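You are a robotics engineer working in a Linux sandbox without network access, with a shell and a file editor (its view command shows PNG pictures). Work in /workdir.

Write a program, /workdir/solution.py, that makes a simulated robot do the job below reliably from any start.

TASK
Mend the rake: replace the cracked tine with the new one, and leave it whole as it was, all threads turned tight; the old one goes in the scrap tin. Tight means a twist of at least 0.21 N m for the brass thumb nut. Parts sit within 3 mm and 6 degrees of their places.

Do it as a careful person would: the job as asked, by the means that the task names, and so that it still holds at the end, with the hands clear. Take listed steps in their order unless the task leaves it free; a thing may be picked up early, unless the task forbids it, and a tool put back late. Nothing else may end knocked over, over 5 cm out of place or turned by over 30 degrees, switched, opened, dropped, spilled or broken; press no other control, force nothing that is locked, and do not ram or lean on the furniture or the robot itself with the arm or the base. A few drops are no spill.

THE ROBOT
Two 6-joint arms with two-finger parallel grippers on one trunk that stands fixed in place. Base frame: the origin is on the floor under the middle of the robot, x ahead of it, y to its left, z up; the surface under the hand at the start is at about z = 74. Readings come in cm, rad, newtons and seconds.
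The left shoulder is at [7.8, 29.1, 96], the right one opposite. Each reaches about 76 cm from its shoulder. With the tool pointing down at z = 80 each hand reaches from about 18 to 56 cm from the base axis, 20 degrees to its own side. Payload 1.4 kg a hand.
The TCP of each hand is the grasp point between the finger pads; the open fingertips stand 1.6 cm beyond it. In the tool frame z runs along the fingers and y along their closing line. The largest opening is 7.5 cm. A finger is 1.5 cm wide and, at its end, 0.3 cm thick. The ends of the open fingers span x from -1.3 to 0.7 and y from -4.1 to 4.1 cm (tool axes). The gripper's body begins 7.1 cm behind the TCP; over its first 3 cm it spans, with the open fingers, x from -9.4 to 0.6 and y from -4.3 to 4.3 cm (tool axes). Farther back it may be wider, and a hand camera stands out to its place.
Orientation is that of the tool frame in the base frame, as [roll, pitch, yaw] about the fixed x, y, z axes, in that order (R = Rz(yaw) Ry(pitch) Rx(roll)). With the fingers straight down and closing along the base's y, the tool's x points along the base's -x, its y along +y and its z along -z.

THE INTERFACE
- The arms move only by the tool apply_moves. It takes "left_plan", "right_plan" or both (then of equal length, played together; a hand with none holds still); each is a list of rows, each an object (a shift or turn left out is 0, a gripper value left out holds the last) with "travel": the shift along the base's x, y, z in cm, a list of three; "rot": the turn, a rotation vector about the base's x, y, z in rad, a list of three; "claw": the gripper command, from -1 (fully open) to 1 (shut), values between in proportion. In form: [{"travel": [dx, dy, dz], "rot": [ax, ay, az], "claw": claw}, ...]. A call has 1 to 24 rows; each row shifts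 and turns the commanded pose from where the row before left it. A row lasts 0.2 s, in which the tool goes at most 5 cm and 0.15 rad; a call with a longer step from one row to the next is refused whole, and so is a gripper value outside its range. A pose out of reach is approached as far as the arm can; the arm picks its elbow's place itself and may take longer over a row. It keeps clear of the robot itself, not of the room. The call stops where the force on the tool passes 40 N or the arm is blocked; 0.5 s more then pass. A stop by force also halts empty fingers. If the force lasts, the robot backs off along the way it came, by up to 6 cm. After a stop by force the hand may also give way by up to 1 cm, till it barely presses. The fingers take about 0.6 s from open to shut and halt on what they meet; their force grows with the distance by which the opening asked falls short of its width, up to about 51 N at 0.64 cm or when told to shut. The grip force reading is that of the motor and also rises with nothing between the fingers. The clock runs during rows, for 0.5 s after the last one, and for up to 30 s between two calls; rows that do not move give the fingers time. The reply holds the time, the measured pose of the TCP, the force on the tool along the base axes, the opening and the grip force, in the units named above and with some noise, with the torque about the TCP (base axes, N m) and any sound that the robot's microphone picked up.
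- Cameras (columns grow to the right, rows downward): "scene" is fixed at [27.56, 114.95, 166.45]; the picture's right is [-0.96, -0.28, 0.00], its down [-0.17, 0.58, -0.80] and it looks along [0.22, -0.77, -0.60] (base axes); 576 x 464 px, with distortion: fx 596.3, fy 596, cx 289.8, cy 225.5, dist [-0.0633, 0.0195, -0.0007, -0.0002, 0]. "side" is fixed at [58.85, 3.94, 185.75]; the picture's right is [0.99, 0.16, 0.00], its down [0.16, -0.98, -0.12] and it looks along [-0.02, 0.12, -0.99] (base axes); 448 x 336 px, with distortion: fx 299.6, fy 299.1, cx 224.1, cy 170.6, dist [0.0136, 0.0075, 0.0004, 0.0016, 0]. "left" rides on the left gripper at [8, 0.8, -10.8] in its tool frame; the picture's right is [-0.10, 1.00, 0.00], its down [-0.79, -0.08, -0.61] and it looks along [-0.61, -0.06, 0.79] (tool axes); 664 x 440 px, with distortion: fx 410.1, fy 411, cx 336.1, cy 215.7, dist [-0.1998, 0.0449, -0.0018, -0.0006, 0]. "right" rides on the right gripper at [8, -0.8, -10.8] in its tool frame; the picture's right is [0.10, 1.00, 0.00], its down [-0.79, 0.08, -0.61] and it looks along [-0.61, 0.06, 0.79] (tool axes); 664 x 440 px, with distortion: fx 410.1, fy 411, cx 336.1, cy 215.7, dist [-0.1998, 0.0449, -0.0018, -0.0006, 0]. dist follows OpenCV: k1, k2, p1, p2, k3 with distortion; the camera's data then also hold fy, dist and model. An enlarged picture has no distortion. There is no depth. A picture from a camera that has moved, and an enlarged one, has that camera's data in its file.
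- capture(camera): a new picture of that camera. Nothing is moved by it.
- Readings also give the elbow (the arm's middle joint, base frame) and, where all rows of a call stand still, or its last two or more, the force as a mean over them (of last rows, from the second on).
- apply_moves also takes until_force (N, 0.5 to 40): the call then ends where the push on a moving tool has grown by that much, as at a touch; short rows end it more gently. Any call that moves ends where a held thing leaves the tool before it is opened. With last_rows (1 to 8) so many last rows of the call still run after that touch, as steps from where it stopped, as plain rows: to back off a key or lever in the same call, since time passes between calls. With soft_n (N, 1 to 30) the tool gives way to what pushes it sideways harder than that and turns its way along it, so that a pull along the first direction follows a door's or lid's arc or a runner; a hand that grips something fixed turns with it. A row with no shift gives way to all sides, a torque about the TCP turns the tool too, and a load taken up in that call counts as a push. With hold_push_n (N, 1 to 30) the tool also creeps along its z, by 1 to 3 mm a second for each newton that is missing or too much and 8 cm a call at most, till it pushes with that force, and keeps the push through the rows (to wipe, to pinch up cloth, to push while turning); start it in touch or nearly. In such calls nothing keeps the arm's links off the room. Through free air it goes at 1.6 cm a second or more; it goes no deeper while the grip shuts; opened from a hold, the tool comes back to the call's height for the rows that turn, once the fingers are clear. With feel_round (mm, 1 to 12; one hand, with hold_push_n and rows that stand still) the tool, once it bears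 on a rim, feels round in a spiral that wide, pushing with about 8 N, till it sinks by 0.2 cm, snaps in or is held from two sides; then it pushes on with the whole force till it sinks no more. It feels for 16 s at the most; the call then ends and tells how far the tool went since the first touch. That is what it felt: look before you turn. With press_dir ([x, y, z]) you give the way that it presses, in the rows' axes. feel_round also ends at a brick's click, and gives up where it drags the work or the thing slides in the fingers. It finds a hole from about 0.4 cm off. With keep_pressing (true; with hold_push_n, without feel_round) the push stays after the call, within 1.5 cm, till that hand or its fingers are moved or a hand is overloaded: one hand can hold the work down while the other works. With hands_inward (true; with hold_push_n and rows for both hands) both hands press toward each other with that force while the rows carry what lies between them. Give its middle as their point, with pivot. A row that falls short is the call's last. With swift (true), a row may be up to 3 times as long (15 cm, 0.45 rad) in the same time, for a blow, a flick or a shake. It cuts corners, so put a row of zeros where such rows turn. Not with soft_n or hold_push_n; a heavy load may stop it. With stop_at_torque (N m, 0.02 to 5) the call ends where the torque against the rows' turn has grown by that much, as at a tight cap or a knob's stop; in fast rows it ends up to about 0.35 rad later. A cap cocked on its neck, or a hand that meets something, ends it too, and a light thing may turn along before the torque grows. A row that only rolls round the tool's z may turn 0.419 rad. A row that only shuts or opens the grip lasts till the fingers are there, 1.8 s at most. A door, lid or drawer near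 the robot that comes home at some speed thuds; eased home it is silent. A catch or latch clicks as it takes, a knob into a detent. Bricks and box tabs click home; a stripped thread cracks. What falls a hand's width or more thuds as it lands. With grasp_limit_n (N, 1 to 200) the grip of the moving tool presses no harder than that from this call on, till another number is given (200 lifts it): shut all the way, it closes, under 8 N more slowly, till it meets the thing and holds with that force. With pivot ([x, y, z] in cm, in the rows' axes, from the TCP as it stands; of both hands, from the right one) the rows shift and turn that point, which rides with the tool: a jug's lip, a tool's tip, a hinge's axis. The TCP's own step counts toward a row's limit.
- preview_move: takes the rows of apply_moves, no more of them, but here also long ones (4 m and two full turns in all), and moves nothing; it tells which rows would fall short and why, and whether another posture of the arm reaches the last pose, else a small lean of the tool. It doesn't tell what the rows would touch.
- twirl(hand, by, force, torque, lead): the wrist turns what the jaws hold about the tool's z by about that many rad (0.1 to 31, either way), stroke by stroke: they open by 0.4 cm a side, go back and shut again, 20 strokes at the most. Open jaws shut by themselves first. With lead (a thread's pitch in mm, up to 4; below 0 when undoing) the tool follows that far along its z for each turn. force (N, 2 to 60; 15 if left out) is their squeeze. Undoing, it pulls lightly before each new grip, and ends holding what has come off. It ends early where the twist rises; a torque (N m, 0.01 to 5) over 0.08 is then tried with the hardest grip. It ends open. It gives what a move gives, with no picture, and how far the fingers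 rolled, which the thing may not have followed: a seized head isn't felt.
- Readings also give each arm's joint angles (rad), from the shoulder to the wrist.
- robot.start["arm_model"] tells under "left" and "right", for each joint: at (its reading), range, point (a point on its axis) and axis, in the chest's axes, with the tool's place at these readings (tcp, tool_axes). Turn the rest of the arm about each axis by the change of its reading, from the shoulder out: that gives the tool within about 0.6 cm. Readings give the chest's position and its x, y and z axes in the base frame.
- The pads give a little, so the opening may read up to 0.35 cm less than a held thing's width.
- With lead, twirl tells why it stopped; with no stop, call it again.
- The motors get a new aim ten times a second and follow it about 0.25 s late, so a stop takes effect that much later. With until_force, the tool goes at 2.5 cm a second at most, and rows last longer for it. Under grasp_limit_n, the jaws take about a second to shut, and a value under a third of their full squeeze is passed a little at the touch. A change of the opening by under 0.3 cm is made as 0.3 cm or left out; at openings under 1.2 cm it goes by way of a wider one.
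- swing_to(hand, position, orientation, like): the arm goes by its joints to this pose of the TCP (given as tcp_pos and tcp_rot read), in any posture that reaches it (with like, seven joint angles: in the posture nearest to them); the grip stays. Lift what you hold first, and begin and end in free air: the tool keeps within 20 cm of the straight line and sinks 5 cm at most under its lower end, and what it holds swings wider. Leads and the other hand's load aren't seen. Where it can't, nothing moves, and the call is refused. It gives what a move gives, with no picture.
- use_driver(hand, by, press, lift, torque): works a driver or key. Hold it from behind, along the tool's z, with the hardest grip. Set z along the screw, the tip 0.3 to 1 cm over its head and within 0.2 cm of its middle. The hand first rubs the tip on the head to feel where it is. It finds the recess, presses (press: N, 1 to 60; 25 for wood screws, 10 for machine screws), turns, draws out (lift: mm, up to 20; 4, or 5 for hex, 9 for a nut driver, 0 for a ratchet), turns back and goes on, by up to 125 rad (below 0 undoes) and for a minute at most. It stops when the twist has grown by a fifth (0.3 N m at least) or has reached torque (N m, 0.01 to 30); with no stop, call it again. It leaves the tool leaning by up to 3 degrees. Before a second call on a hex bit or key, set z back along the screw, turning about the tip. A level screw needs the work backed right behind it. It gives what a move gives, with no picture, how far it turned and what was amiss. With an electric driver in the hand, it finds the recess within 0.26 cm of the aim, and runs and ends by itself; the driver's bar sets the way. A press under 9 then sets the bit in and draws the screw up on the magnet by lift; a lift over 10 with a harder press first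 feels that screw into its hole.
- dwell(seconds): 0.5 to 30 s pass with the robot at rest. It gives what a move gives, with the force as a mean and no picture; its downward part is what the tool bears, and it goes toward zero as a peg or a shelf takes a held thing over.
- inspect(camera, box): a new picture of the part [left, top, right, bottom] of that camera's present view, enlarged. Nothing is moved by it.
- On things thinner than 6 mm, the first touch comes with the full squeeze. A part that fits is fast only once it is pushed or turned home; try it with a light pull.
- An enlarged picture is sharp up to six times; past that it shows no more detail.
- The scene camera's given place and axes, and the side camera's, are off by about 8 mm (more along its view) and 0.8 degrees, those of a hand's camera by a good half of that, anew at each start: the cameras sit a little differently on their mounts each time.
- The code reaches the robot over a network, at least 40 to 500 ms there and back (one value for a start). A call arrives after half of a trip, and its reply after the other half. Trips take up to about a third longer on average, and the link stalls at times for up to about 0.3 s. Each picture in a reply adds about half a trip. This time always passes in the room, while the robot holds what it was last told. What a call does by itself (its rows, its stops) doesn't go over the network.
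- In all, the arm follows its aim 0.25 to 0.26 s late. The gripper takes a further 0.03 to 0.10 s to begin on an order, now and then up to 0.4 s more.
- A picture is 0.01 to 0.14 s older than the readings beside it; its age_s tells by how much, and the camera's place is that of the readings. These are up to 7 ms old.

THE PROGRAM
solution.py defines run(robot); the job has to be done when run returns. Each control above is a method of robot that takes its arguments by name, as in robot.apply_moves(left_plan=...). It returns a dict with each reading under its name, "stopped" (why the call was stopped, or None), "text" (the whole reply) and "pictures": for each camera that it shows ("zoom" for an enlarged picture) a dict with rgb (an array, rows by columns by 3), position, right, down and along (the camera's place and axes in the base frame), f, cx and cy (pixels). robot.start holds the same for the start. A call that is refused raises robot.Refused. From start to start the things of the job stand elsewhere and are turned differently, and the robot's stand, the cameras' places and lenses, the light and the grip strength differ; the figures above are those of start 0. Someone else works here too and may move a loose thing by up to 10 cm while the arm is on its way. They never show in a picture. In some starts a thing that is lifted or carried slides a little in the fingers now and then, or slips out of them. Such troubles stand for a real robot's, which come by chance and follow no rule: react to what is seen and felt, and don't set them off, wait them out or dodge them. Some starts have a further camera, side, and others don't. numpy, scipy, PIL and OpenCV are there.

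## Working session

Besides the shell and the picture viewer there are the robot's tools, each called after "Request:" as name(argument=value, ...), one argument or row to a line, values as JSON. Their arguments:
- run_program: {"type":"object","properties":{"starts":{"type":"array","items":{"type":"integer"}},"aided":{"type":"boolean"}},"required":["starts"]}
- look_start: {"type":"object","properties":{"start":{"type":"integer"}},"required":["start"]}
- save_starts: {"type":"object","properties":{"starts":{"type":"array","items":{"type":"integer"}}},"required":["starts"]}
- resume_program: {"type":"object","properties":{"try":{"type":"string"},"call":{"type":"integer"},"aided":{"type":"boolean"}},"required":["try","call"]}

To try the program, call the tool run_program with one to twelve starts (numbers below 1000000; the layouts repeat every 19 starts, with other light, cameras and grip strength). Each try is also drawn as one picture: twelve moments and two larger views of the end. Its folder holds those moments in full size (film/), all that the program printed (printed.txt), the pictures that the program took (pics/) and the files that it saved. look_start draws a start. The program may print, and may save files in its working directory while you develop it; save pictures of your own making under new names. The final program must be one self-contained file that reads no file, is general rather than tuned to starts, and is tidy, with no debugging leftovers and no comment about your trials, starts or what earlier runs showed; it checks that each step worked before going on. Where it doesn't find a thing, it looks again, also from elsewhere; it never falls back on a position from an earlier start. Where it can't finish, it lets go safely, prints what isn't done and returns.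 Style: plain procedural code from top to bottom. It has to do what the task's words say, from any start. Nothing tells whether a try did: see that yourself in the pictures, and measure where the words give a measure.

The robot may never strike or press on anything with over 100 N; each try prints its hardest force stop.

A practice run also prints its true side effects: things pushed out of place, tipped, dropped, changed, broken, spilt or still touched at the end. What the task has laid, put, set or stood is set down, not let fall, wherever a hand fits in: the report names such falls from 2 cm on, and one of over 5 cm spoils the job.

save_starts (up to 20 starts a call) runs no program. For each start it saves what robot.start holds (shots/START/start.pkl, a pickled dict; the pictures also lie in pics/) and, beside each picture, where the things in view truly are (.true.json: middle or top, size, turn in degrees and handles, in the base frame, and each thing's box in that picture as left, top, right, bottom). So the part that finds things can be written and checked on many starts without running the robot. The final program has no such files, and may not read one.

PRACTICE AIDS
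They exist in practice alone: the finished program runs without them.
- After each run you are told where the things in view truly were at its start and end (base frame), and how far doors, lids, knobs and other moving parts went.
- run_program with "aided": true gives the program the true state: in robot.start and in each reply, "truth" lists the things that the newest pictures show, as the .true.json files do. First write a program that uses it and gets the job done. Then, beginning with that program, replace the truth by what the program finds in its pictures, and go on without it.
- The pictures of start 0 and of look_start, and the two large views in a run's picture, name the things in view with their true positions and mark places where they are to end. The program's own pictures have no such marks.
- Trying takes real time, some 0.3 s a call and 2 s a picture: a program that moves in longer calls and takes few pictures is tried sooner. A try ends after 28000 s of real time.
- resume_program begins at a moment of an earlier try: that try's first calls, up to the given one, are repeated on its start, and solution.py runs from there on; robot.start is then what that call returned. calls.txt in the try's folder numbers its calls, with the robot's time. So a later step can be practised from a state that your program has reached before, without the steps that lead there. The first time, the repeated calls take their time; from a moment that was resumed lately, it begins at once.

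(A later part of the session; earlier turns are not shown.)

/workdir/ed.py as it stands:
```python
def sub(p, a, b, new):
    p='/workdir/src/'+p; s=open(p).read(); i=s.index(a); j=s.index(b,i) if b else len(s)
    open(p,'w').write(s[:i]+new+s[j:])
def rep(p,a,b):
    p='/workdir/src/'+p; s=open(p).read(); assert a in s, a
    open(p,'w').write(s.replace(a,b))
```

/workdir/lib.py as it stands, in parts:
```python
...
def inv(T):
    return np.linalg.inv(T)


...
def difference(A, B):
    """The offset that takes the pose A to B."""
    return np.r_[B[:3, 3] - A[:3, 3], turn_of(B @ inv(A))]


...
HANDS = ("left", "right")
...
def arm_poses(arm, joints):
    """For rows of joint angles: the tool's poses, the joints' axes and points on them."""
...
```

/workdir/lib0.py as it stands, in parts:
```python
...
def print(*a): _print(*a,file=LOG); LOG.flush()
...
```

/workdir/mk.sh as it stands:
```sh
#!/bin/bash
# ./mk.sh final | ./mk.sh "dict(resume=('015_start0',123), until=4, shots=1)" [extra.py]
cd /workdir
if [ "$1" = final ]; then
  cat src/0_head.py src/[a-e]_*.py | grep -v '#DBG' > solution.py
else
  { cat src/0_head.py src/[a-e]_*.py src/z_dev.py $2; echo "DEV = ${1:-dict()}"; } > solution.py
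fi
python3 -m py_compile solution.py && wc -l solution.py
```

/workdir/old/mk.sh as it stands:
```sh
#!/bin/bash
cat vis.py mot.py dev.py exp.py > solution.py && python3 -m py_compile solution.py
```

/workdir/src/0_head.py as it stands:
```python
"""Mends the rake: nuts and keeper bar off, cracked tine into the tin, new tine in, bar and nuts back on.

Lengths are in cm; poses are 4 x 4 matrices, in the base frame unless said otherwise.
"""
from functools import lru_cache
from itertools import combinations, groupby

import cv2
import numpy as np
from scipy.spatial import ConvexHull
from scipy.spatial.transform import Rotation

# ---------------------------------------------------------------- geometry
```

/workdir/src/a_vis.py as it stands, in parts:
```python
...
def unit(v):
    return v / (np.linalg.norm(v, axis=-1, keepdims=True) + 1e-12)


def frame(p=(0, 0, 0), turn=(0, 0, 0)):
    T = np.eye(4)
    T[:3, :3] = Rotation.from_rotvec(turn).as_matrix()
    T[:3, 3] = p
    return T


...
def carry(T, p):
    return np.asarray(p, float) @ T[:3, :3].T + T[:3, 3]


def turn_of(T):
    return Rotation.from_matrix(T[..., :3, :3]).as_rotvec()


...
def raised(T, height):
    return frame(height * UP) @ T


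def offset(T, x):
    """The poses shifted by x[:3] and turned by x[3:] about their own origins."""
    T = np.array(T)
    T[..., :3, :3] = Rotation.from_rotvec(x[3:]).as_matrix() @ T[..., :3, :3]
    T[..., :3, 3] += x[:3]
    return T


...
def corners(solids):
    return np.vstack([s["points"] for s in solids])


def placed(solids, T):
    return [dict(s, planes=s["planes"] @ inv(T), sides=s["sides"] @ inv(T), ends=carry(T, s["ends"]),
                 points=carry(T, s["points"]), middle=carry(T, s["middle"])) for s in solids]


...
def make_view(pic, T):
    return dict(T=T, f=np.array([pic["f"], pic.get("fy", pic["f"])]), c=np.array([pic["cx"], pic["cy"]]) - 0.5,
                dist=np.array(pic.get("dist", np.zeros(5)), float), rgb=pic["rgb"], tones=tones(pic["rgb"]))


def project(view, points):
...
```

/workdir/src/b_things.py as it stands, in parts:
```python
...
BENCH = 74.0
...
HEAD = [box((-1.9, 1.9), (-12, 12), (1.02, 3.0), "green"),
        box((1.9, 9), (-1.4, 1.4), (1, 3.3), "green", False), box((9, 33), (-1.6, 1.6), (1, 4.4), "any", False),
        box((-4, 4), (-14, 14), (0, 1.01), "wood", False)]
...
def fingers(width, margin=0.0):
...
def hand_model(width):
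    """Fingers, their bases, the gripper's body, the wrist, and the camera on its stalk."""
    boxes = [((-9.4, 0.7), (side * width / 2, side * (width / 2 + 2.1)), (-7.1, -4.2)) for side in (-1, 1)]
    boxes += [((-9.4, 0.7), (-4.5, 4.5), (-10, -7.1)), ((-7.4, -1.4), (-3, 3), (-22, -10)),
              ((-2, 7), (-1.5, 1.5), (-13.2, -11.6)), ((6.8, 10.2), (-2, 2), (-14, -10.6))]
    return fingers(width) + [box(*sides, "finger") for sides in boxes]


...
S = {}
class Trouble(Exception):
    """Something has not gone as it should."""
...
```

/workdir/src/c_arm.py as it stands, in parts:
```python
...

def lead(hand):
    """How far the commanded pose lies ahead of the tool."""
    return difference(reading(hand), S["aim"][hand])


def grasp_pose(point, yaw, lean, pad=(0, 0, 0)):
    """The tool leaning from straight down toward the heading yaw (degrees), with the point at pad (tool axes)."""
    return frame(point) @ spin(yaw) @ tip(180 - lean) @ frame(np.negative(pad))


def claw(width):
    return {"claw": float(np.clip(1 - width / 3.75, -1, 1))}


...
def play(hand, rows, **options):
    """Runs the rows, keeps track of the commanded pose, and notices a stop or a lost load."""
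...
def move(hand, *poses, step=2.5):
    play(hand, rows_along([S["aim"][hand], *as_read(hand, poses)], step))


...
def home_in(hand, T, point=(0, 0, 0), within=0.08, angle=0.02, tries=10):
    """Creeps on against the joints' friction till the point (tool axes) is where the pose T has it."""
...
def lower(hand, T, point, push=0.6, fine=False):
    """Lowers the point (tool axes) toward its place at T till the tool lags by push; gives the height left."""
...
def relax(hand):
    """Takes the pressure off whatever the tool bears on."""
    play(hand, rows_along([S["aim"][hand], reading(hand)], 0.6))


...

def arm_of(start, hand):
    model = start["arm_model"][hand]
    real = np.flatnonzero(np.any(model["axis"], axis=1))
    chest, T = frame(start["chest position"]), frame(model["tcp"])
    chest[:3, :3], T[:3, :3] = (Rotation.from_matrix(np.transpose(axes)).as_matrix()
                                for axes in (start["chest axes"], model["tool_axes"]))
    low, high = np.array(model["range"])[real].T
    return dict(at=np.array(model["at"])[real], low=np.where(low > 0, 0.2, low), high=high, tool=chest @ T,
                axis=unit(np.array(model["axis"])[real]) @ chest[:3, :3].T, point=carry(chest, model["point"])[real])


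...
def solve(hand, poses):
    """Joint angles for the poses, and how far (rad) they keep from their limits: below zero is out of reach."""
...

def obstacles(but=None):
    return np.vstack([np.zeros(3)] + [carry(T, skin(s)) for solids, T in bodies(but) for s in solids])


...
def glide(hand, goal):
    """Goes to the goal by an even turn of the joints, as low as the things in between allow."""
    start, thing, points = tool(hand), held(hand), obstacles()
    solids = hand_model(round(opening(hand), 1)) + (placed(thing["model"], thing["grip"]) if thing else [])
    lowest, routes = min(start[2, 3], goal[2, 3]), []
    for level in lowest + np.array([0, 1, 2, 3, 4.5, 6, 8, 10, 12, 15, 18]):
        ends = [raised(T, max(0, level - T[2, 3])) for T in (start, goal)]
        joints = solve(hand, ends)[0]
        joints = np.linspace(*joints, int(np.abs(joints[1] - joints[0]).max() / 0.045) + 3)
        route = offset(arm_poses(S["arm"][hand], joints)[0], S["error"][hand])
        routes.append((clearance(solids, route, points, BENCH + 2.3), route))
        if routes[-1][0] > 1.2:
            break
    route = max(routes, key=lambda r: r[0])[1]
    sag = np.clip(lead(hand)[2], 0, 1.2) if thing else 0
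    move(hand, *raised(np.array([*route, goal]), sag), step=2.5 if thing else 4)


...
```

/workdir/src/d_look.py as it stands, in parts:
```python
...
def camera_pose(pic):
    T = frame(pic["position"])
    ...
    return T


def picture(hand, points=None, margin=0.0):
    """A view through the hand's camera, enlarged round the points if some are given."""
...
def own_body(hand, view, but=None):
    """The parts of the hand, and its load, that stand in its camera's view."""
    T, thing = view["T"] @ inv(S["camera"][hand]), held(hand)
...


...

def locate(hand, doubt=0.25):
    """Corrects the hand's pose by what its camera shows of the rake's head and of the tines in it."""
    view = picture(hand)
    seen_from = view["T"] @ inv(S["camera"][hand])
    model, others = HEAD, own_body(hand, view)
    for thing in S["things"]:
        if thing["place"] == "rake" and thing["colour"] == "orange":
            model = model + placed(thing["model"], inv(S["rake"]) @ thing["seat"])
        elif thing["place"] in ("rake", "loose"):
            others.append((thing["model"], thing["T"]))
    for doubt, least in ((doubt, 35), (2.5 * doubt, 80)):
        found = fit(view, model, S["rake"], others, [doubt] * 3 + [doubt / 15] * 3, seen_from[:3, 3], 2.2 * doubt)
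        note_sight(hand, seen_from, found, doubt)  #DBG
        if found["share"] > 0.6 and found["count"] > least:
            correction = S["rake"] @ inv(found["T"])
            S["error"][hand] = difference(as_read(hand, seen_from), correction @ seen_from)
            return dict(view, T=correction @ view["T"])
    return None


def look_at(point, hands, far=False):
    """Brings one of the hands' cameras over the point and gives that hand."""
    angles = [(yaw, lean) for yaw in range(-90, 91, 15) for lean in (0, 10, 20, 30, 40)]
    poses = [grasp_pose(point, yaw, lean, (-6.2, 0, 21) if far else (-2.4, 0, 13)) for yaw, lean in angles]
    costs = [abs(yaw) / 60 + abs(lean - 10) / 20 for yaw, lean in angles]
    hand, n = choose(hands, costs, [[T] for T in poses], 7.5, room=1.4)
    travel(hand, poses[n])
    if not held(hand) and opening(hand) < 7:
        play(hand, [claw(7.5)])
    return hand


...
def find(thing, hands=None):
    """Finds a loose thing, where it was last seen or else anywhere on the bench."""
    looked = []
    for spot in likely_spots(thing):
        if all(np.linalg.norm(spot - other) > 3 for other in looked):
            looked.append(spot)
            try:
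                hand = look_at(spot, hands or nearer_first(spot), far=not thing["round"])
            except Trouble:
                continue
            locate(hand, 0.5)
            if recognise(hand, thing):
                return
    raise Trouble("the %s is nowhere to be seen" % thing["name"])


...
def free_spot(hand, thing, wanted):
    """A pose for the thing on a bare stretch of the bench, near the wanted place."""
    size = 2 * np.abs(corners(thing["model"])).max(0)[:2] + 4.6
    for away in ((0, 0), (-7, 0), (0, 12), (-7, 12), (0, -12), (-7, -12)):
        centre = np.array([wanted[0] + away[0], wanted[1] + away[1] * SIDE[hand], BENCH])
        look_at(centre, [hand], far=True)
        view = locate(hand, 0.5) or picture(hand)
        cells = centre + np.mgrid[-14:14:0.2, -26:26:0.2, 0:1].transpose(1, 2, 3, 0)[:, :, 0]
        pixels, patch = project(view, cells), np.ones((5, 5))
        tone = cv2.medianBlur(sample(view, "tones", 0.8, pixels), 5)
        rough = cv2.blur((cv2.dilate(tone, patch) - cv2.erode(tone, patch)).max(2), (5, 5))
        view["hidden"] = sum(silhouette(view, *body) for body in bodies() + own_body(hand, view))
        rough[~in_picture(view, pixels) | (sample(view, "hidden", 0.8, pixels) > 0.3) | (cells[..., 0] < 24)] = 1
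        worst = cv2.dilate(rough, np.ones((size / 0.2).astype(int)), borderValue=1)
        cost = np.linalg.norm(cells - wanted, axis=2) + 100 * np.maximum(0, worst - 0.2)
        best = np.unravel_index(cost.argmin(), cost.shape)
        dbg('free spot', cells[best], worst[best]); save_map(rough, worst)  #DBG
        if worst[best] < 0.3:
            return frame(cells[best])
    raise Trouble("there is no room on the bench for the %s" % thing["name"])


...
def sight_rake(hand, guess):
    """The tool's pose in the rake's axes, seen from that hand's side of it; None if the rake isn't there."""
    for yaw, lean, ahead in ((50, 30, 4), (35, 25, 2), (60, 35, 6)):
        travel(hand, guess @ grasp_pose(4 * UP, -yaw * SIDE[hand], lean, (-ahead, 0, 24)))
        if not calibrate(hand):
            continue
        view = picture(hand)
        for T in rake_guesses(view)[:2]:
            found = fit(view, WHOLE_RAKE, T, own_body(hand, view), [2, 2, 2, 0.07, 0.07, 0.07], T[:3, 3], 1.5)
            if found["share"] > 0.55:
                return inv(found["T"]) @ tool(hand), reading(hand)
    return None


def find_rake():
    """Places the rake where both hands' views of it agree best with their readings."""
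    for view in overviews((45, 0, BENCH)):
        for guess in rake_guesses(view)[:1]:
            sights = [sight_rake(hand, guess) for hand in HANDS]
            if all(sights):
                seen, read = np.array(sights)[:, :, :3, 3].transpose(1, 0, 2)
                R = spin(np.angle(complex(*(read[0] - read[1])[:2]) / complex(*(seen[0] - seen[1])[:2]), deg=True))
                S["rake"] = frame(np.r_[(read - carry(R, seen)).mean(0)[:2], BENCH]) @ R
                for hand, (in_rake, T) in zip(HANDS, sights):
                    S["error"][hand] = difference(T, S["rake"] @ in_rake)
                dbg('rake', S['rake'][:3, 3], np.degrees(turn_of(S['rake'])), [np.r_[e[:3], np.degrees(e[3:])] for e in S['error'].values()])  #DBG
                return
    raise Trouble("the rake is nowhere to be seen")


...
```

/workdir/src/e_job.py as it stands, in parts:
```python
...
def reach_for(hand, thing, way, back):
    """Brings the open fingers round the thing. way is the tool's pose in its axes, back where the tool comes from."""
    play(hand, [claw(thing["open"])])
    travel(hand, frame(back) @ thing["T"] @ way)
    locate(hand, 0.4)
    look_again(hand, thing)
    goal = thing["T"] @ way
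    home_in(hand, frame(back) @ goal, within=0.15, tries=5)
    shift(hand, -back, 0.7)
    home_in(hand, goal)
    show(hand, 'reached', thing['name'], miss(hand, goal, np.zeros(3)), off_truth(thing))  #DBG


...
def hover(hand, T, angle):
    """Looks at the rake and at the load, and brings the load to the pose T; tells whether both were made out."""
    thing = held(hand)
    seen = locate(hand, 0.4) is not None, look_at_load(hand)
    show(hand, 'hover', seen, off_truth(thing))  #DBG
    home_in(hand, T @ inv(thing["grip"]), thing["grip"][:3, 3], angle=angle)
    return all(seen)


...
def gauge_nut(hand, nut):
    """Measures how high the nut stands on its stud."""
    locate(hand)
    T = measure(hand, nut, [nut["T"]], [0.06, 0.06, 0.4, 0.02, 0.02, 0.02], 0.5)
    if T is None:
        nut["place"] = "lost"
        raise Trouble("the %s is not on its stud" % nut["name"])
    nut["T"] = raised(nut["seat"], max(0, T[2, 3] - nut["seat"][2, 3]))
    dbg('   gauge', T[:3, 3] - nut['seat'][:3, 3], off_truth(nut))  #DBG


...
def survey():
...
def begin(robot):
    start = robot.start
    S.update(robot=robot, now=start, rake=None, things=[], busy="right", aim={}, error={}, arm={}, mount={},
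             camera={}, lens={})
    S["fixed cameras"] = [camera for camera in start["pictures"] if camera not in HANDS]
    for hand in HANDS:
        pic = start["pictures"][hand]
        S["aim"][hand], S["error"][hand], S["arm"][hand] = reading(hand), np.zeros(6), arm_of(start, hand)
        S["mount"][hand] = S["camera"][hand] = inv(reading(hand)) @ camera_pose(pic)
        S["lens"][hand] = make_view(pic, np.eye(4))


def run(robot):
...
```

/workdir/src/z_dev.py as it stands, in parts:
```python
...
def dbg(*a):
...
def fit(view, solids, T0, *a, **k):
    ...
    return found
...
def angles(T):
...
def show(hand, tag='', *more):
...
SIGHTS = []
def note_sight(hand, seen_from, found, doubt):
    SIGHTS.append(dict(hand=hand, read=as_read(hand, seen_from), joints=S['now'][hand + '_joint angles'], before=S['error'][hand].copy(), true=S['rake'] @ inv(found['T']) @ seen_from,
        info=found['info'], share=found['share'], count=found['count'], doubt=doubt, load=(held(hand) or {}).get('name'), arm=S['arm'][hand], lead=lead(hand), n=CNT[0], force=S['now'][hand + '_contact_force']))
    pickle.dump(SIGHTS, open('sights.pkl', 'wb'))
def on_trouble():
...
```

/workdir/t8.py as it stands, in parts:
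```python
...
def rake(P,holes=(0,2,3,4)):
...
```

View /workdir/v/a.jpg

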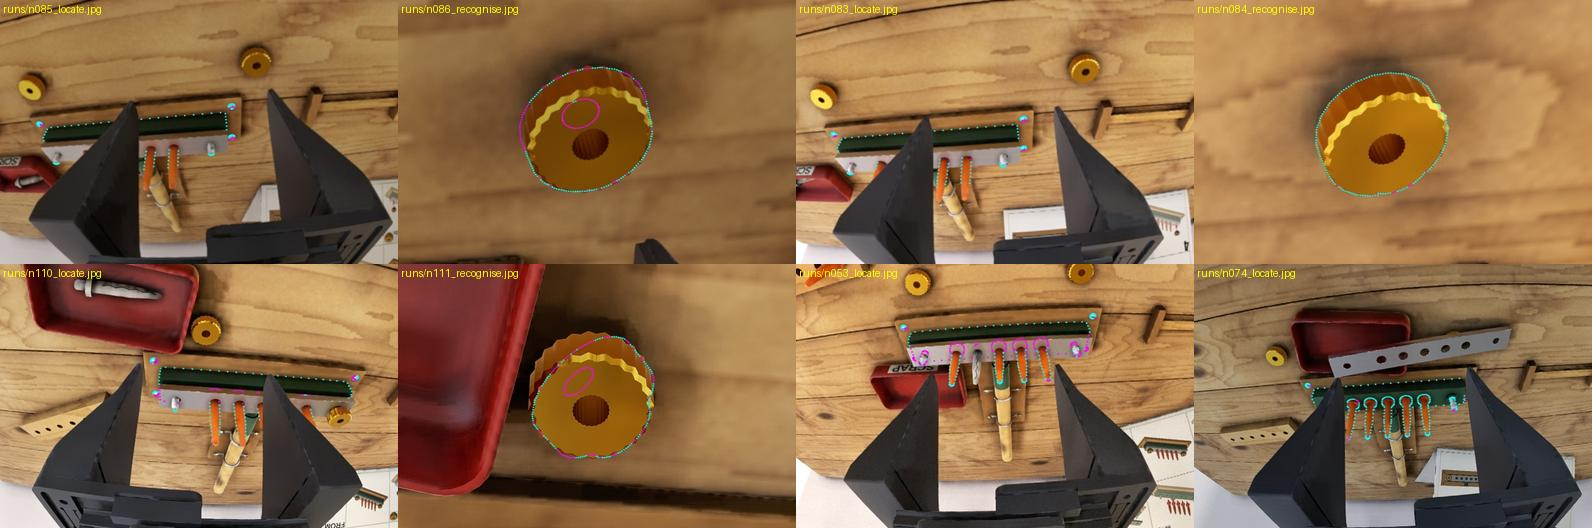

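```bash
cd /workdir && ./mk.sh final >/dev/null && cp solution.py lib.py && cat > gp.py <<'E'
from lib import *
import pickle, glob, sys
np.set_printoptions(precision=2, suppress=True, linewidth=200)
D=[]
for f in sorted(glob.glob('runs/025_*/sights.pkl')):
    L=pickle.load(open(f,'rb'))
    for h in HANDS:
        E=[]
        for s in L:
            if s['hand']!=h or s['share']<0.72 or s['count']<45: continue
            if 'start8' in f and s['n']>=73: continue
            q=np.delete(np.array(s['joints']),2)
            T,ax,pt=arm_poses(s['arm'],q[None])
            J=np.c_[np.cross(ax[0],T[0,:3,3]-pt[0]),ax[0]].T
            e=difference(s['read'],s['true'])
            # undo the prior's pull: keep info
            E.append(dict(q=q,J=J,e=e,T=s['read'],info=s['info'],n=s['n'],load=s['load'],count=s['count'],before=s['before'],F=np.array(s['force']),lead=s['lead'],f=f))
        D.append(E)
pickle.dump(D,open('gpdata.pkl','wb'))
U=np.array([1,1,1,57.3,57.3,57.3])
if __name__=='__main__':
  print([len(E) for E in D])
  for E in (D[0],D[7]):
    print(E[0]['f'])
    for s in E:
        print(s['n'],s['q'],s['T'][:3,3],s['e']*U,int(s['count']),np.sqrt(np.diag(np.linalg.inv(s['info'])))*U,s['load'])
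E
python3 gp.py | cut -c1-210
```

```text
[23, 27, 23, 16, 22, 27, 8, 7, 20, 14, 27, 24, 8, 14, 13, 12]
runs/025_start11/sights.pkl
32 [ 0.38 -0.02  2.    0.96  1.65  0.32] [31.03 20.06 93.64] [ 0.25  0.08  0.13 -0.5   1.13  3.11] 77 [0.55 0.31 0.68 0.57 1.84 0.58] None
34 [ 0.19  0.79  1.29  1.09  1.24 -1.71] [49.97 20.22 83.51] [0.19 0.49 0.09 0.22 1.78 2.64] 55 [0.16 0.47 0.14 3.9  1.45 0.69] None
36 [ 0.19  0.81  1.38  0.95  1.23 -1.69] [50.11 19.9  80.54] [ 0.1   0.59 -0.03  0.03  1.8   3.06] 67 [0.09 0.18 0.1  2.08 1.2  0.62] None
38 [ 0.2   0.81  1.37  0.96  1.23 -1.7 ] [50.19 19.73 80.51] [ 0.12  0.49 -0.04 -0.13  1.75  3.14] 64 [0.09 0.18 0.1  2.08 1.17 0.58] None
40 [ 0.19  0.81  1.38  0.95  1.23 -1.7 ] [50.03 19.83 80.52] [ 0.13  0.5  -0.05 -0.19  1.79  3.21] 59 [0.12 0.18 0.1  2.18 1.65 0.97] None
42 [ 0.19  0.8   1.38  0.96  1.23 -1.7 ] [50.13 19.84 80.82] [ 0.13  0.49 -0.03 -0.19  1.88  3.16] 63 [0.1  0.19 0.1  2.17 1.22 0.61] None
44 [ 0.19  0.8   1.37  0.97  1.23 -1.71] [50.12 19.79 81.  ] [ 0.12  0.52 -0.08 -0.27  1.82  3.28] 65 [0.11 0.2  0.1  2.2  1.23 0.6 ] None
48 [ 0.47 -0.18  2.15  0.98  1.66  0.41] [26.25 19.46 93.65] [ 0.28  0.4  -0.04 -0.63  0.9   2.73] 75 [0.72 0.47 1.17 0.68 2.62 0.8 ] None
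50 [ 0.37  0.83  1.27  0.89  1.18 -1.22] [49.91  9.93 82.59] [ 0.06  0.6  -0.08  0.54  2.24  2.48] 99 [0.01 0.1  0.06 0.19 0.26 0.13] None
75 [ 0.23  0.34  2.25  0.42  1.15 -1.36] [35.66 20.18 78.83] [0.09 0.61 0.07 0.23 2.48 3.23] 107 [0.15 0.1  0.22 0.45 0.52 0.45] None
77 [ 0.41  0.57  1.54  0.84  1.18 -1.18] [44.77 10.   86.6 ] [ 0.13  0.82 -0.07  0.63  2.62  2.94] 122 [0.05 0.07 0.09 0.19 0.31 0.21] keeper bar
85 [0.28 0.5  1.84 0.45 1.68 0.21] [45.22 19.68 82.29] [ 0.33 -0.01 -0.13 -1.2   1.58  2.65] 176 [0.06 0.03 0.08 0.23 0.5  0.21] left nut
87 [0.25 0.61 1.63 0.55 1.66 0.19] [49.   19.83 83.08] [ 0.35  0.01 -0.12 -1.55  1.43  2.47] 209 [0.05 0.02 0.03 0.2  0.31 0.15] left nut
89 [0.25 0.59 1.61 0.59 1.71 0.3 ] [48.99 19.93 84.2 ] [ 0.42  0.18 -0.2  -1.69  1.23  2.65] 170 [0.06 0.03 0.04 0.23 0.35 0.17] None
91 [0.26 0.63 1.68 0.47 1.7  0.28] [48.96 19.76 81.36] [ 0.4   0.17 -0.12 -1.56  1.16  2.75] 174 [0.04 0.02 0.03 0.2  0.4  0.17] None
93 [0.26 0.64 1.67 0.49 1.7  0.3 ] [48.93 19.68 81.31] [ 0.42  0.22 -0.13 -1.57  1.16  2.73] 178 [0.04 0.02 0.03 0.2  0.39 0.17] None
95 [0.26 0.64 1.67 0.48 1.7  0.3 ] [48.96 19.73 81.2 ] [ 0.41  0.2  -0.17 -1.51  1.28  2.77] 177 [0.04 0.02 0.04 0.2  0.41 0.17] None
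97 [0.26 0.64 1.67 0.48 1.71 0.29] [48.92 19.71 81.15] [ 0.42  0.2  -0.15 -1.55  1.35  2.72] 174 [0.04 0.02 0.04 0.2  0.4  0.17] None
99 [0.26 0.64 1.67 0.48 1.71 0.3 ] [49.   19.73 80.95] [ 0.42  0.18 -0.15 -1.55  1.27  2.8 ] 173 [0.03 0.02 0.04 0.19 0.4  0.17] None
101 [0.26 0.64 1.67 0.47 1.7  0.3 ] [48.95 19.66 80.93] [ 0.41  0.13 -0.15 -1.55  1.24  2.64] 173 [0.03 0.02 0.04 0.2  0.4  0.17] None
103 [0.26 0.65 1.69 0.45 1.7  0.3 ] [48.82 19.79 80.32] [ 0.42  0.2  -0.15 -1.59  1.24  2.71] 162 [0.03 0.02 0.04 0.21 0.42 0.19] None
105 [0.25 0.65 1.67 0.47 1.72 0.31] [49.14 19.95 80.54] [ 0.44  0.17 -0.16 -1.55  1.24  2.74] 167 [0.03 0.02 0.04 0.2  0.41 0.18] None
107 [0.26 0.65 1.68 0.47 1.71 0.32] [48.96 19.7  80.61] [ 0.41  0.17 -0.15 -1.59  1.21  2.75] 166 [0.03 0.02 0.04 0.2  0.41 0.18] None
runs/025_start2/sights.pkl
12 [0.49 0.49 1.37 0.88 1.67 0.41] [45.85 -8.57 94.36] [-0.39 -0.46 -1.04 -2.27  4.61 -3.69] 90 [0.18 0.13 0.17 0.47 0.47 0.28] None
19 [0.56 0.77 1.31 0.68 1.7  0.49] [48.38 -3.46 84.51] [-0.23 -0.79 -0.92 -2.79  4.3  -3.7 ] 149 [0.06 0.03 0.05 0.24 0.37 0.16] None
21 [0.56 0.8  1.36 0.58 1.74 0.52] [48.92 -3.54 81.94] [-0.11 -0.99 -0.99 -2.63  4.5  -3.81] 128 [0.04 0.02 0.05 0.25 0.45 0.18] None
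23 [0.56 0.8  1.38 0.56 1.73 0.49] [48.79 -3.54 81.67] [-0.07 -1.03 -0.98 -2.69  4.57 -3.84] 127 [0.04 0.02 0.05 0.27 0.44 0.18] None
25 [0.57 0.8  1.38 0.56 1.73 0.5 ] [48.73 -3.42 81.68] [-0.06 -1.04 -0.98 -2.64  4.52 -3.83] 127 [0.04 0.02 0.05 0.27 0.44 0.19] None
27 [0.57 0.8  1.38 0.57 1.73 0.49] [48.67 -3.33 81.85] [-0.07 -1.05 -1.01 -2.61  4.53 -3.81] 133 [0.04 0.02 0.05 0.27 0.44 0.18] None
29 [0.57 0.79 1.36 0.59 1.74 0.5 ] [48.58 -3.36 82.55] [-0.07 -1.01 -0.99 -2.58  4.31 -3.75] 136 [0.04 0.03 0.05 0.25 0.42 0.18] None
```

```bash
cd /workdir && cat > gp2.py <<'E'
import pickle, numpy as np
from scipy.optimize import minimize
np.set_printoptions(precision=3, suppress=True, linewidth=200)
D=pickle.load(open('gpdata.pkl','rb'))
U=np.array([1,1,1,57.3,57.3,57.3])
def skew(p): return np.array([[0,-p[2],p[1]],[p[2],0,-p[0]],[-p[1],p[0],0]])
# thin out repeats
for i,E in enumerate(D):
    F=[]
    for s in E:
        if len(F)>1 and np.abs(s['q']-F[-1]['q']).max()<0.06 and np.abs(s['q']-F[-2]['q']).max()<0.1: continue
        F.append(s)
    D[i]=F
def feats(s,p):
    R=s['T'][:3,:3]; r=s['T'][:3,3]-[49,5,78]
    base=np.block([[np.eye(3),-skew(r)],[np.zeros((3,3)),np.eye(3)]])*np.repeat([p[1],p[2]/57.3],3)
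    toolf=np.kron(np.eye(2),R)*np.repeat([p[3],p[4]/57.3],3)
    return np.c_[s['J']*p[0]/57.3,base,toolf]
def K(E,p):
    n=len(E); F=np.vstack([feats(s,p) for s in E]); J=np.vstack([s['J'] for s in E]); q=np.array([s['q'] for s in E])
    d=(((q[:,None]-q[None])*[1,1,1,p[10],p[10],p[11]])**2).sum(2)
    k=np.kron(np.exp(-d/2/p[6]**2),np.ones((6,6)))
    Kk=F@F.T+k*(J@J.T)*(p[5]/57.3)**2
    N=np.zeros_like(Kk); M=np.zeros_like(Kk)
    for i,s in enumerate(E):
        N[6*i:6*i+6,6*i:6*i+6]=s['J']@s['J'].T*(p[7]/57.3)**2+np.eye(6)*np.repeat([p[8]**2,(0.05/57.3)**2],3)
        M[6*i:6*i+6,6*i:6*i+6]=p[9]**2*np.linalg.inv(s['info']+np.diag(np.repeat([1/.4**2,1/.027**2],3)))
    return Kk,N,M
def nll(lp):
    p=np.exp(lp); t=0
    for E in D:
        A=sum(K(E,p)); y=np.concatenate([s['e'] for s in E]); L=np.linalg.cholesky(A); z=np.linalg.solve(L,y)
        t+=0.5*z@z+np.log(np.diag(L)).sum()
    return t
p0=np.array([1.5,.3,.5,.1,.4,.5,.8,.1,.03,1,1,1])
r=minimize(nll,np.log(p0),method='L-BFGS-B',options=dict(maxiter=30)); p=np.exp(r.x)
print('joint,basep,baser,toolp,toolr,rbf,len,white joint,white p,fit scale,wrist,roll',p,r.fun)
res=[];old=[];sd=[]
for E in D:
    Kk,N,M=K(E,p); A=Kk+N+M; y=np.concatenate([s['e'] for s in E])
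    for i in range(2,len(E)):
        if E[i]['count']>85:
            a=slice(0,6*i); b=slice(6*i,6*i+6)
            G=np.linalg.solve(A[a,a],A[a,b]).T
            res.append((y[b]-G@y[a])*U); old.append((y[b]-E[i-1]['e'])*U); sd.append(np.sqrt(np.diag((Kk+N)[b,b]-G@A[a,b]))*U)
            if E[i]['load']=='keeper bar': print(E[i]['f'],res[-1],sd[-1])
res,old=np.array(res),np.array(old)
print(len(res),'gp',np.sqrt((res**2).mean(0)),np.abs(res).max(0),'\nlast',np.sqrt((old**2).mean(0)),np.abs(old).max(0),'\nsd',np.mean(sd,0))
E
time python3 gp2.py
```

```text
joint,basep,baser,toolp,toolr,rbf,len,white joint,white p,fit scale,wrist,roll [1.42  0.761 0.459 0.09  0.217 0.09  0.21  0.046 0.006 0.508 0.758 1.754] -3559.0814732838326
runs/025_start11/sights.pkl [0.022 0.26  0.007 0.309 0.359 0.252] [0.09  0.092 0.099 0.16  0.211 0.167]
runs/025_start13/sights.pkl [ 0.192  0.144 -0.07   0.443  0.421  0.045] [0.138 0.106 0.118 0.206 0.254 0.197]
runs/025_start16/sights.pkl [ 0.068  0.19  -0.067  0.185  0.128 -0.075] [0.092 0.094 0.102 0.164 0.21  0.169]
runs/025_start5/sights.pkl [0.038 0.236 0.069 0.498 0.291 0.209] [0.091 0.094 0.103 0.164 0.206 0.17 ]
runs/025_start7/sights.pkl [ 0.058  0.132  0.022  0.589  0.156 -0.05 ] [0.086 0.089 0.096 0.159 0.199 0.16 ]
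runs/025_start9/sights.pkl [-0.012  0.133  0.015  0.474  0.154  0.183] [0.102 0.097 0.117 0.178 0.204 0.172]
105 gp [0.11  0.129 0.099 0.24  0.298 0.246] [0.425 0.391 0.316 0.978 0.854 0.856] 
last [0.183 0.238 0.201 0.546 0.448 0.325] [0.688 0.832 0.696 1.824 1.561 1.174] 
sd [0.093 0.091 0.098 0.166 0.2   0.16 ]
real	0m6.012s
user	0m8.966s
sys	0m0.040s
```

```bash
cd /workdir && cp -r src old/src_025 && python3 - <<'E'
from ed import *
rep('a_vis.py','''    T[..., :3, :3] = Rotation.from_rotvec(x[3:]).as_matrix() @ T[..., :3, :3]
    T[..., :3, 3] += x[:3]''','''    T[..., :3, :3] = Rotation.from_rotvec(x[..., 3:]).as_matrix() @ T[..., :3, :3]
    T[..., :3, 3] += x[..., :3]''')
# ---- arm model moves up front, with the error filter
s=open('/workdir/src/c_arm.py').read()
i=s.index('def arm_of('); j=s.index('def obstacles(')
s=s[:i]+s[j:]
head='''

# ---------------------------------------------------------------- where the hands truly are

HANDS = ("left", "right")
SIDE = {"left": 1, "right": -1}
# The readings miss the tool's true pose by offsets (cm, rad) of these sizes: lasting and passing ones in the joints,
# one in the place taken for the rake, and one in the camera's seat. Each sight of the rake tells more about them.
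OFFSETS = np.repeat([0.027, 0.003, 0.8, 0.009, 0.1, 0.005], [6, 6, 3, 3, 3, 3])
PASSING = np.arange(24) // 6 == 1


def arm_of(start, hand):
    model = start["arm_model"][hand]
    real = np.flatnonzero(np.any(model["axis"], axis=1))
    chest, T = frame(start["chest position"]), frame(model["tcp"])
    chest[:3, :3], T[:3, :3] = (Rotation.from_matrix(np.transpose(axes)).as_matrix()
                                for axes in (start["chest axes"], model["tool_axes"]))
    low, high = np.array(model["range"])[real].T
    return dict(real=real, at=np.array(model["at"])[real], low=np.where(low > 0, 0.2, low), high=high, tool=chest @ T,
                axis=unit(np.array(model["axis"])[real]) @ chest[:3, :3].T, point=carry(chest, model["point"])[real],
                offsets=np.zeros(24), doubt=np.diag(OFFSETS ** 2), sighted=np.zeros(6))


def arm_poses(arm, joints):
    """For rows of joint angles: the tool's poses, the joints' axes and points on them."""
    T = np.tile(np.eye(4), (len(joints), 1, 1))
    axes, points = [], []
    for axis, point, angle in zip(arm["axis"], arm["point"], (joints - arm["at"]).T):
        axes.append(T[:, :3, :3] @ axis)
        points.append(T[:, :3, :3] @ point + T[:, :3, 3])
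        link = np.tile(np.eye(4), (len(joints), 1, 1))
        link[:, :3, :3] = Rotation.from_rotvec(np.outer(angle, axis)).as_matrix()
        link[:, :3, 3] = point - link[:, :3, :3] @ point
        T = T @ link
    return T @ arm["tool"], np.stack(axes, 1), np.stack(points, 1)


def solve(hand, poses):
    """Joint angles for the poses, and how far (rad) they keep from their limits: below zero is out of reach."""
    arm, poses = S["arm"][hand], offset(poses, -S["error"][hand])
    joints = np.tile(np.r_[arm["at"][:-1], 0], (len(poses), 1))
    for _ in range(25):
        T, axes, points = arm_poses(arm, joints)
        left = np.c_[(poses - T)[:, :3, 3] / 25, turn_of(poses @ inv(T))]
        J = np.concatenate([np.cross(axes, T[:, None, :3, 3] - points) / 25, axes], 2)
        change = np.linalg.solve(J @ J.transpose(0, 2, 1) + 0.003 * np.eye(6), J @ left[..., None])[..., 0]
        joints = np.clip(joints + np.clip(change, -0.4, 0.4), arm["low"], arm["high"])
    return joints, np.minimum(joints - arm["low"], arm["high"] - joints).min(1) - 5 * np.linalg.norm(left, axis=1)


def levers(arm, joints):
    """For rows of joint angles: how each of the offsets shifts and turns the tool."""
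    T, axes, points = arm_poses(arm, joints)
    at, own = T[:, None, :3, 3], T[:, :3, :3].transpose(0, 2, 1)
    none, fixed = 0 * own, 0 * own + np.eye(3)
    shifts = [np.cross(axes, at - points)] * 2 + [fixed, np.cross(fixed, at - (45, 0, BENCH)), own, none]
    return np.dstack([np.hstack(shifts), np.hstack([axes, axes, none, fixed, none, own])])


def errors(hand, joints):
    return S["arm"][hand]["offsets"] @ levers(S["arm"][hand], joints)


def joint_angles(hand):
    return np.array(S["now"][hand + "_joint angles"])[S["arm"][hand]["real"]]


def note_errors():
    S["error"] = {hand: errors(hand, joint_angles(hand)[None])[0] for hand in HANDS}


def lapse(hand):
    """Forgets the passing offsets, the more the farther the arm has moved since its last sight of the rake."""
    arm, joints = S["arm"][hand], joint_angles(hand)
    kept = np.where(PASSING, 0.9 * np.exp(-8 * np.sum((joints - arm["sighted"]) ** 2)), 1)
    arm.update(offsets=kept * arm["offsets"], sighted=joints,
               doubt=np.outer(kept, kept) * arm["doubt"] + np.diag((1 - kept ** 2) * OFFSETS ** 2))
    note_errors()


def learn(hand, joints, change, info):
    """Takes in that the tool's error at these joint angles was seen to differ by that much, with that certainty."""
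    arm = S["arm"][hand]
    lever = levers(arm, joints[None])[0]
    link = arm["doubt"] @ lever
    arm["offsets"] = arm["offsets"] + link @ np.linalg.solve(lever.T @ link, change)
    arm["doubt"] = arm["doubt"] - link @ np.linalg.solve(np.eye(6) + info @ lever.T @ link, info @ link.T)
    note_errors()


def reading(hand):
    T = frame(S["now"][hand + "_tcp_pos"])
    T[:3, :3] = Rotation.from_euler("xyz", S["now"][hand + "_tcp_rot"]).as_matrix()
    return T


def tool(hand):
    return offset(reading(hand), S["error"][hand])


def as_read(hand, poses):
    """What the readings will be with the tool truly at these poses."""
    return offset(poses, -errors(hand, solve(hand, poses)[0]))


# ---------------------------------------------------------------- moving the arms

FRICTION = np.array([0.1, 0.1, 0.25])
MOST_LEAD = np.array([0.5, 0.5, 1.6, 0.03, 0.03, 0.03])
STILL = [{}, {}]


def call(name, **arguments):
    try:
        reply = getattr(S["robot"], name)(**arguments)
    except S["robot"].Refused as refusal:
        raise Trouble(str(refusal))
    if "left_tcp_pos" in reply:
        S["now"] = reply
        note_errors()
    return reply


def opening(hand):
    return S["now"][hand + "_grip_width"]


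'''
s=head+s[s.index('def lead(hand)'):]
s=s.replace('route = offset(arm_poses(S["arm"][hand], joints)[0], S["error"][hand])','route = offset(arm_poses(S["arm"][hand], joints)[0], errors(hand, joints))')
open('/workdir/src/c_arm.py','w').write(s)

sub('d_look.py','def locate(hand','def look_at(point','''def locate(hand):
    """Corrects the hand's pose by what its camera shows of the rake's head and its tines; gives that view."""
    lapse(hand)
    view = picture(hand)
    arm, joints, seen_from = S["arm"][hand], joint_angles(hand), view["T"] @ inv(S["camera"][hand])
    model, others = HEAD, own_body(hand, view)
    for thing in S["things"]:
        if thing["place"] == "rake" and thing["colour"] == "orange":
            model = model + placed(thing["model"], inv(S["rake"]) @ thing["T"])
        elif thing["place"] in ("rake", "loose"):
            others.append((thing["model"], thing["T"]))
    lever, best = levers(arm, joints[None])[0], dict(share=0.45)
    for doubt, least in ((arm["doubt"], 25), (arm["doubt"] + 0.15 * np.diag(OFFSETS ** 2), 80)):
        spread = lever.T @ doubt @ lever
        found = fit(view, model, S["rake"], others, inv(spread), seen_from[:3, 3], 2.5 * np.sqrt(spread.max()))
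        note_sight(hand, seen_from, found, np.sqrt(spread.diagonal()))  #DBG
        if found["count"] > least and found["share"] > best["share"] + 0.1:
            best = dict(found, doubt=doubt)
        if found["share"] > 0.75:
            break
    if "T" not in best:
        return view
    correction, arm["doubt"] = S["rake"] @ inv(best["T"]), best["doubt"]
    learn(hand, joints, difference(seen_from, correction @ seen_from), best["info"])
    return dict(view, T=correction @ view["T"])


''')
s=open('/workdir/src/d_look.py').read()
s=s.replace('locate(hand, 0.5) or picture(hand)','locate(hand)').replace('locate(hand, 0.5)','locate(hand)')
s=s.replace('return inv(found["T"]) @ tool(hand), reading(hand)','return dict(seen=inv(found["T"]) @ tool(hand), read=reading(hand), joints=joint_angles(hand),\n                            info=found["info"] / 4)')
s=s.replace('''                seen, read = np.array(sights)[:, :, :3, 3].transpose(1, 0, 2)
''','''                seen, read = (np.array([sight[key][:3, 3] for sight in sights]) for key in ("seen", "read"))
''')
s=s.replace('''                for hand, (in_rake, T) in zip(HANDS, sights):
                    S["error"][hand] = difference(T, S["rake"] @ in_rake)
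''','''                for hand, sight in zip(HANDS, sights):
                    learn(hand, sight["joints"], difference(sight["read"], S["rake"] @ sight["seen"]), sight["info"])
''')
open('/workdir/src/d_look.py','w').write(s)
s=open('/workdir/src/e_job.py').read()
s=s.replace('locate(hand, 0.4) is not None','locate(hand) is not None').replace('locate(hand, 0.4)','locate(hand)')
s=s.replace('''S["aim"][hand], S["error"][hand], S["arm"][hand] = reading(hand), np.zeros(6), arm_of(start, hand)''','''S["aim"][hand], S["arm"][hand] = reading(hand), arm_of(start, hand)''')
s=s.replace('''        S["lens"][hand] = make_view(pic, np.eye(4))
''','''        S["lens"][hand] = make_view(pic, np.eye(4))
    note_errors()
''').replace('aim={}, error={}, arm={}, mount={},\n             camera={}, lens={})','aim={}, arm={}, mount={}, camera={}, lens={})')
open('/workdir/src/e_job.py','w').write(s)
rep('z_dev.py',"read=as_read(hand, seen_from)","read=reading(hand)")
rep('z_dev.py',"    pickle.dump(SIGHTS, open('sights.pkl', 'wb'))","    dbg('        sd', doubt[:3], np.degrees(doubt[3:]))")
E
cat > exp.py <<'E'
def run(robot):
    begin(robot)
    survey()
    hand='right'
    for yaw,lean,w in ((95,0,1.0),(95,-30,1.0),(95,-36,1.0),(95,-42,1.0),(95,-48,1.0),(95,-42,2.4),(95,50,1.0),(95,56,1.0),(95,62,1.0)):
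        p=np.array([33,-14 if lean<=0 else -3,BENCH+0.5])
        T=grasp_pose(p,yaw,lean,(0,0,1.0))
        dbg('margin',solve(hand,[T,raised(T,4)])[1])
        try:
            play(hand,[claw(w)])
            move(hand,raised(tool(hand),3),raised(T,6),raised(T,4))
            locate(hand)
            home_in(hand,raised(T,4),within=0.2,tries=4)
            left=lower(hand,raised(T,-0.5),np.array([0,0,1.0]),push=1.0,fine=True)
            ends=[carry(tool(hand),corners(m))[:,2].min()-BENCH for m in (fingers(w),hand_model(w)[8:10],hand_model(w)[10:11],hand_model(w)[11:12],hand_model(w)[12:])]
            show(hand,'TOUCH',lean,w,angles(tool(hand)),'fingers,bases,body,wrist,cam',ends)
            if lean in(-42,62):
                c=robot.start['pictures']['scene']; v=make_view(c,camera_pose(c)); u=project(v,tool(hand)[:3,3]+(0,0,5))
                call('inspect',camera='scene',box=[int(u[0]-60),int(u[1]-48),int(u[0]+60),int(u[1]+48)])
            relax(hand)
        except Trouble as t:
            dbg('TROUBLE',t)
    move(hand,raised(tool(hand),6))
E
./mk.sh "dict(shots=0)" exp.py
```

```text
1592 solution.py
```

Request:
run_program(
  starts=[13],
  aided=true,
)

```text
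start 13: the program ran to its end; ended at 192 s after 142 calls; force stops 0; side effects: none; picture: runs/026_start13/film.png
truly, at the start (base frame, cm): tine middle [49.5, 10.6, 79.8], turned -90.0 degrees; tine middle [49.5, 7.8, 79.8], turned -90.0 degrees; tine middle [49.5, 5.0, 79.8], turned -90.0 degrees; tine middle [56.9, -16.0, 78.8], turned -64.0 degrees; tine middle [49.5, -0.6, 79.8], turned -90.0 degrees; keeper bar middle [49.5, 5.0, 77.9], turned -90.0 degrees; brass thumb nut middle [49.5, 15.0, 79.1], turned -90.0 degrees; brass thumb nut middle [49.5, -5.0, 79.1], turned -90.0 degrees; cracked tine middle [49.5, 2.2, 79.8], turned -90.0 degrees; rake scrap top [38.8, -11.2, 74.4], turned -100.0 degrees; scrap tin middle [38.8, -11.2, 75.5], turned -100.0 degrees; bar rest middle [48.5, 35.0, 74.7], turned -90.0 degrees; tine block middle [60.3, -22.7, 75.0], turned -64.0 degrees
truly, at the end (base frame, cm): tine middle [49.5, 10.6, 79.8], turned -90.0 degrees; tine middle [49.5, 7.8, 79.8], turned -90.0 degrees; tine middle [49.5, 5.0, 79.8], turned -90.0 degrees; tine middle [56.9, -16.0, 78.8], turned -64.0 degrees; tine middle [49.5, -0.6, 79.8], turned -90.0 degrees; keeper bar middle [49.5, 5.0, 77.9], turned -90.0 degrees; brass thumb nut middle [49.5, 15.0, 79.1], turned -90.0 degrees; brass thumb nut middle [49.5, -5.0, 79.1], turned -90.0 degrees; cracked tine middle [49.5, 2.2, 79.8], turned -90.0 degrees; rake scrap top [39.9, -11.2, 74.4], turned -99.0 degrees; scrap tin middle [39.9, -11.2, 75.5], turned -99.0 degrees; bar rest middle [48.5, 35.0, 74.7], turned -90.0 degrees; tine block middle [60.3, -22.7, 75.0], turned -64.0 degrees
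```

```bash
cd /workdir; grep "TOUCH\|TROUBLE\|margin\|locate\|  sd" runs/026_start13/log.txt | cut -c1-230
```

```text
      [5 locate] share 0.81 n 136 x [-0.03 -0.06 -0.14] [0.12 0.15 -0.03]
        sd [0.37 0.37 0.48] [0.77 1.01 0.57]
      [6 locate] share 0.84 n 14 x [-0.20 -0.53 -0.21] [-0.52 -0.03 -0.21]
        sd [0.22 0.28 0.27] [0.39 0.58 0.37]
      [11 locate] share 0.88 n 47 x [-0.06 0.02 -0.01] [-0.01 0.10 0.10]
        sd [0.19 0.20 0.21] [0.39 0.55 0.37]
margin [0.96 0.95]
      [16 locate] share 0.86 n 35 x [-0.39 -0.03 -0.06] [-0.21 0.41 0.24]
        sd [0.30 0.28 0.19] [0.48 0.58 0.35]
TOUCH c32 t54 [33.09 -13.96 78.67] lead [-0.26 -0.11 -1.47] F (-3.20 -1.30 10.00) Tz 0.05 w 1.04 0N 0 1.00 ([33.09 -13.96 78.67] yaw 94.78 lean 0.66) fingers,bases,body,wrist,cam (3.06 8.81 11.69 14.61 15.26)
margin [0.63 0.53]
      [17 locate] share 0.76 n 12 x [-0.31 -0.05 -0.20] [-0.14 0.48 0.06]
        sd [0.22 0.26 0.23] [0.43 0.50 0.40]
TOUCH c51 t78 [33.05 -13.48 75.86] lead [-0.12 -0.13 -1.24] F (-2.10 -1.30 5.70) Tz -0.03 w 1.04 0N -30 1.00 ([33.05 -13.48 75.86] yaw 95.40 lean 30.36) fingers,bases,body,wrist,cam (0.28 0.72 3.22 6.74 10.86)
margin [0.53 0.44]
      [18 locate] share 0.78 n 13 x [-0.31 -0.08 -0.22] [-0.16 0.45 0.05]
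        sd [0.22 0.27 0.24] [0.43 0.52 0.43]
TOUCH c71 t103 [32.93 -13.51 75.82] lead [0.19 0.12 -1.59] F (-2.40 1.70 5.60) Tz -0.12 w 1.04 0N -36 1.00 ([32.93 -13.51 75.82] yaw 95.09 lean 36.70) fingers,bases,body,wrist,cam (0.27 -0.45 1.86 5.39 9.91)
margin [0.42 0.33]
      [19 locate] share 0.74 n 9 x [-0.32 -0.05 -0.26] [-0.07 0.44 0.02]
        sd [0.23 0.27 0.25] [0.42 0.53 0.46]
      [20 locate] share 0.72 n 9 x [-0.29 -0.06 -0.24] [-0.31 0.49 0.16]
        sd [0.53 0.60 0.53] [1.00 1.04 0.97]
TOUCH c87 t123 [33.01 -13.37 76.55] lead [0.06 0.14 -1.66] F (-2.00 -1.80 6.90) Tz 0.07 w 1.04 0N -42 1.00 ([33.01 -13.37 76.55] yaw 95.25 lean 42.51) fingers,bases,body,wrist,cam (1.04 -0.73 1.39 4.89 9.74)
margin [0.29 0.22]
      [21 locate] share 0.77 n 7 x [-0.30 -0.05 -0.25] [-0.03 0.40 -0.02]
        sd [0.23 0.28 0.26] [0.42 0.55 0.50]
TOUCH c98 t136 [32.94 -13.25 77.65] lead [0.01 0.01 -1.27] F (-1.40 -3.10 4.60) Tz -0.05 w 1.04 0N -48 1.00 ([32.94 -13.25 77.65] yaw 95.00 lean 48.33) fingers,bases,body,wrist,cam (2.15 -0.60 1.32 4.75 9.86)
margin [0.42 0.34]
      [22 locate] share 0.75 n 10 x [-0.28 -0.19 -0.19] [-0.15 0.43 -0.15]
        sd [0.23 0.27 0.25] [0.42 0.53 0.46]
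      [23 locate] share 0.77 n 11 x [-0.23 -0.20 -0.20] [-0.39 0.46 0.01]
        sd [0.52 0.60 0.53] [1.00 1.03 0.97]
TOUCH c114 t156 [33.06 -13.32 76.54] lead [-0.18 -0.04 -1.29] F (-1.50 -0.90 6.10) Tz -0.01 w 2.44 0N -42 2.40 ([33.06 -13.32 76.54] yaw 94.96 lean 42.23) fingers,bases,body,wrist,cam (1.03 -0.69 1.46 4.95 9.77)
margin [0.59 0.59]
      [24 locate] share 0.88 n 99 x [0.02 -0.01 0.14] [0.17 -0.41 -0.19]
        sd [0.28 0.24 0.24] [0.42 0.63 0.38]
TROUBLE stopped in row 4 (right hand): the arm was blocked (hand on something outside); the commanded pose is now the measured one
margin [0.50 0.50]
      [25 locate] share 0.97 n 85 x [-0.02 0.05 0.06] [0.06 -0.09 0.02]
        sd [0.17 0.15 0.15] [0.29 0.41 0.30]
TROUBLE stopped in row 4 (right hand): the arm was blocked (hand on something outside); the commanded pose is now the measured one
margin [0.40 0.40]
      [26 locate] share 0.99 n 88 x [0.01 0.01 -0.02] [-0.04 -0.02 -0.04]
        sd [0.17 0.14 0.14] [0.28 0.39 0.30]
TROUBLE the hand did not get to its place
```

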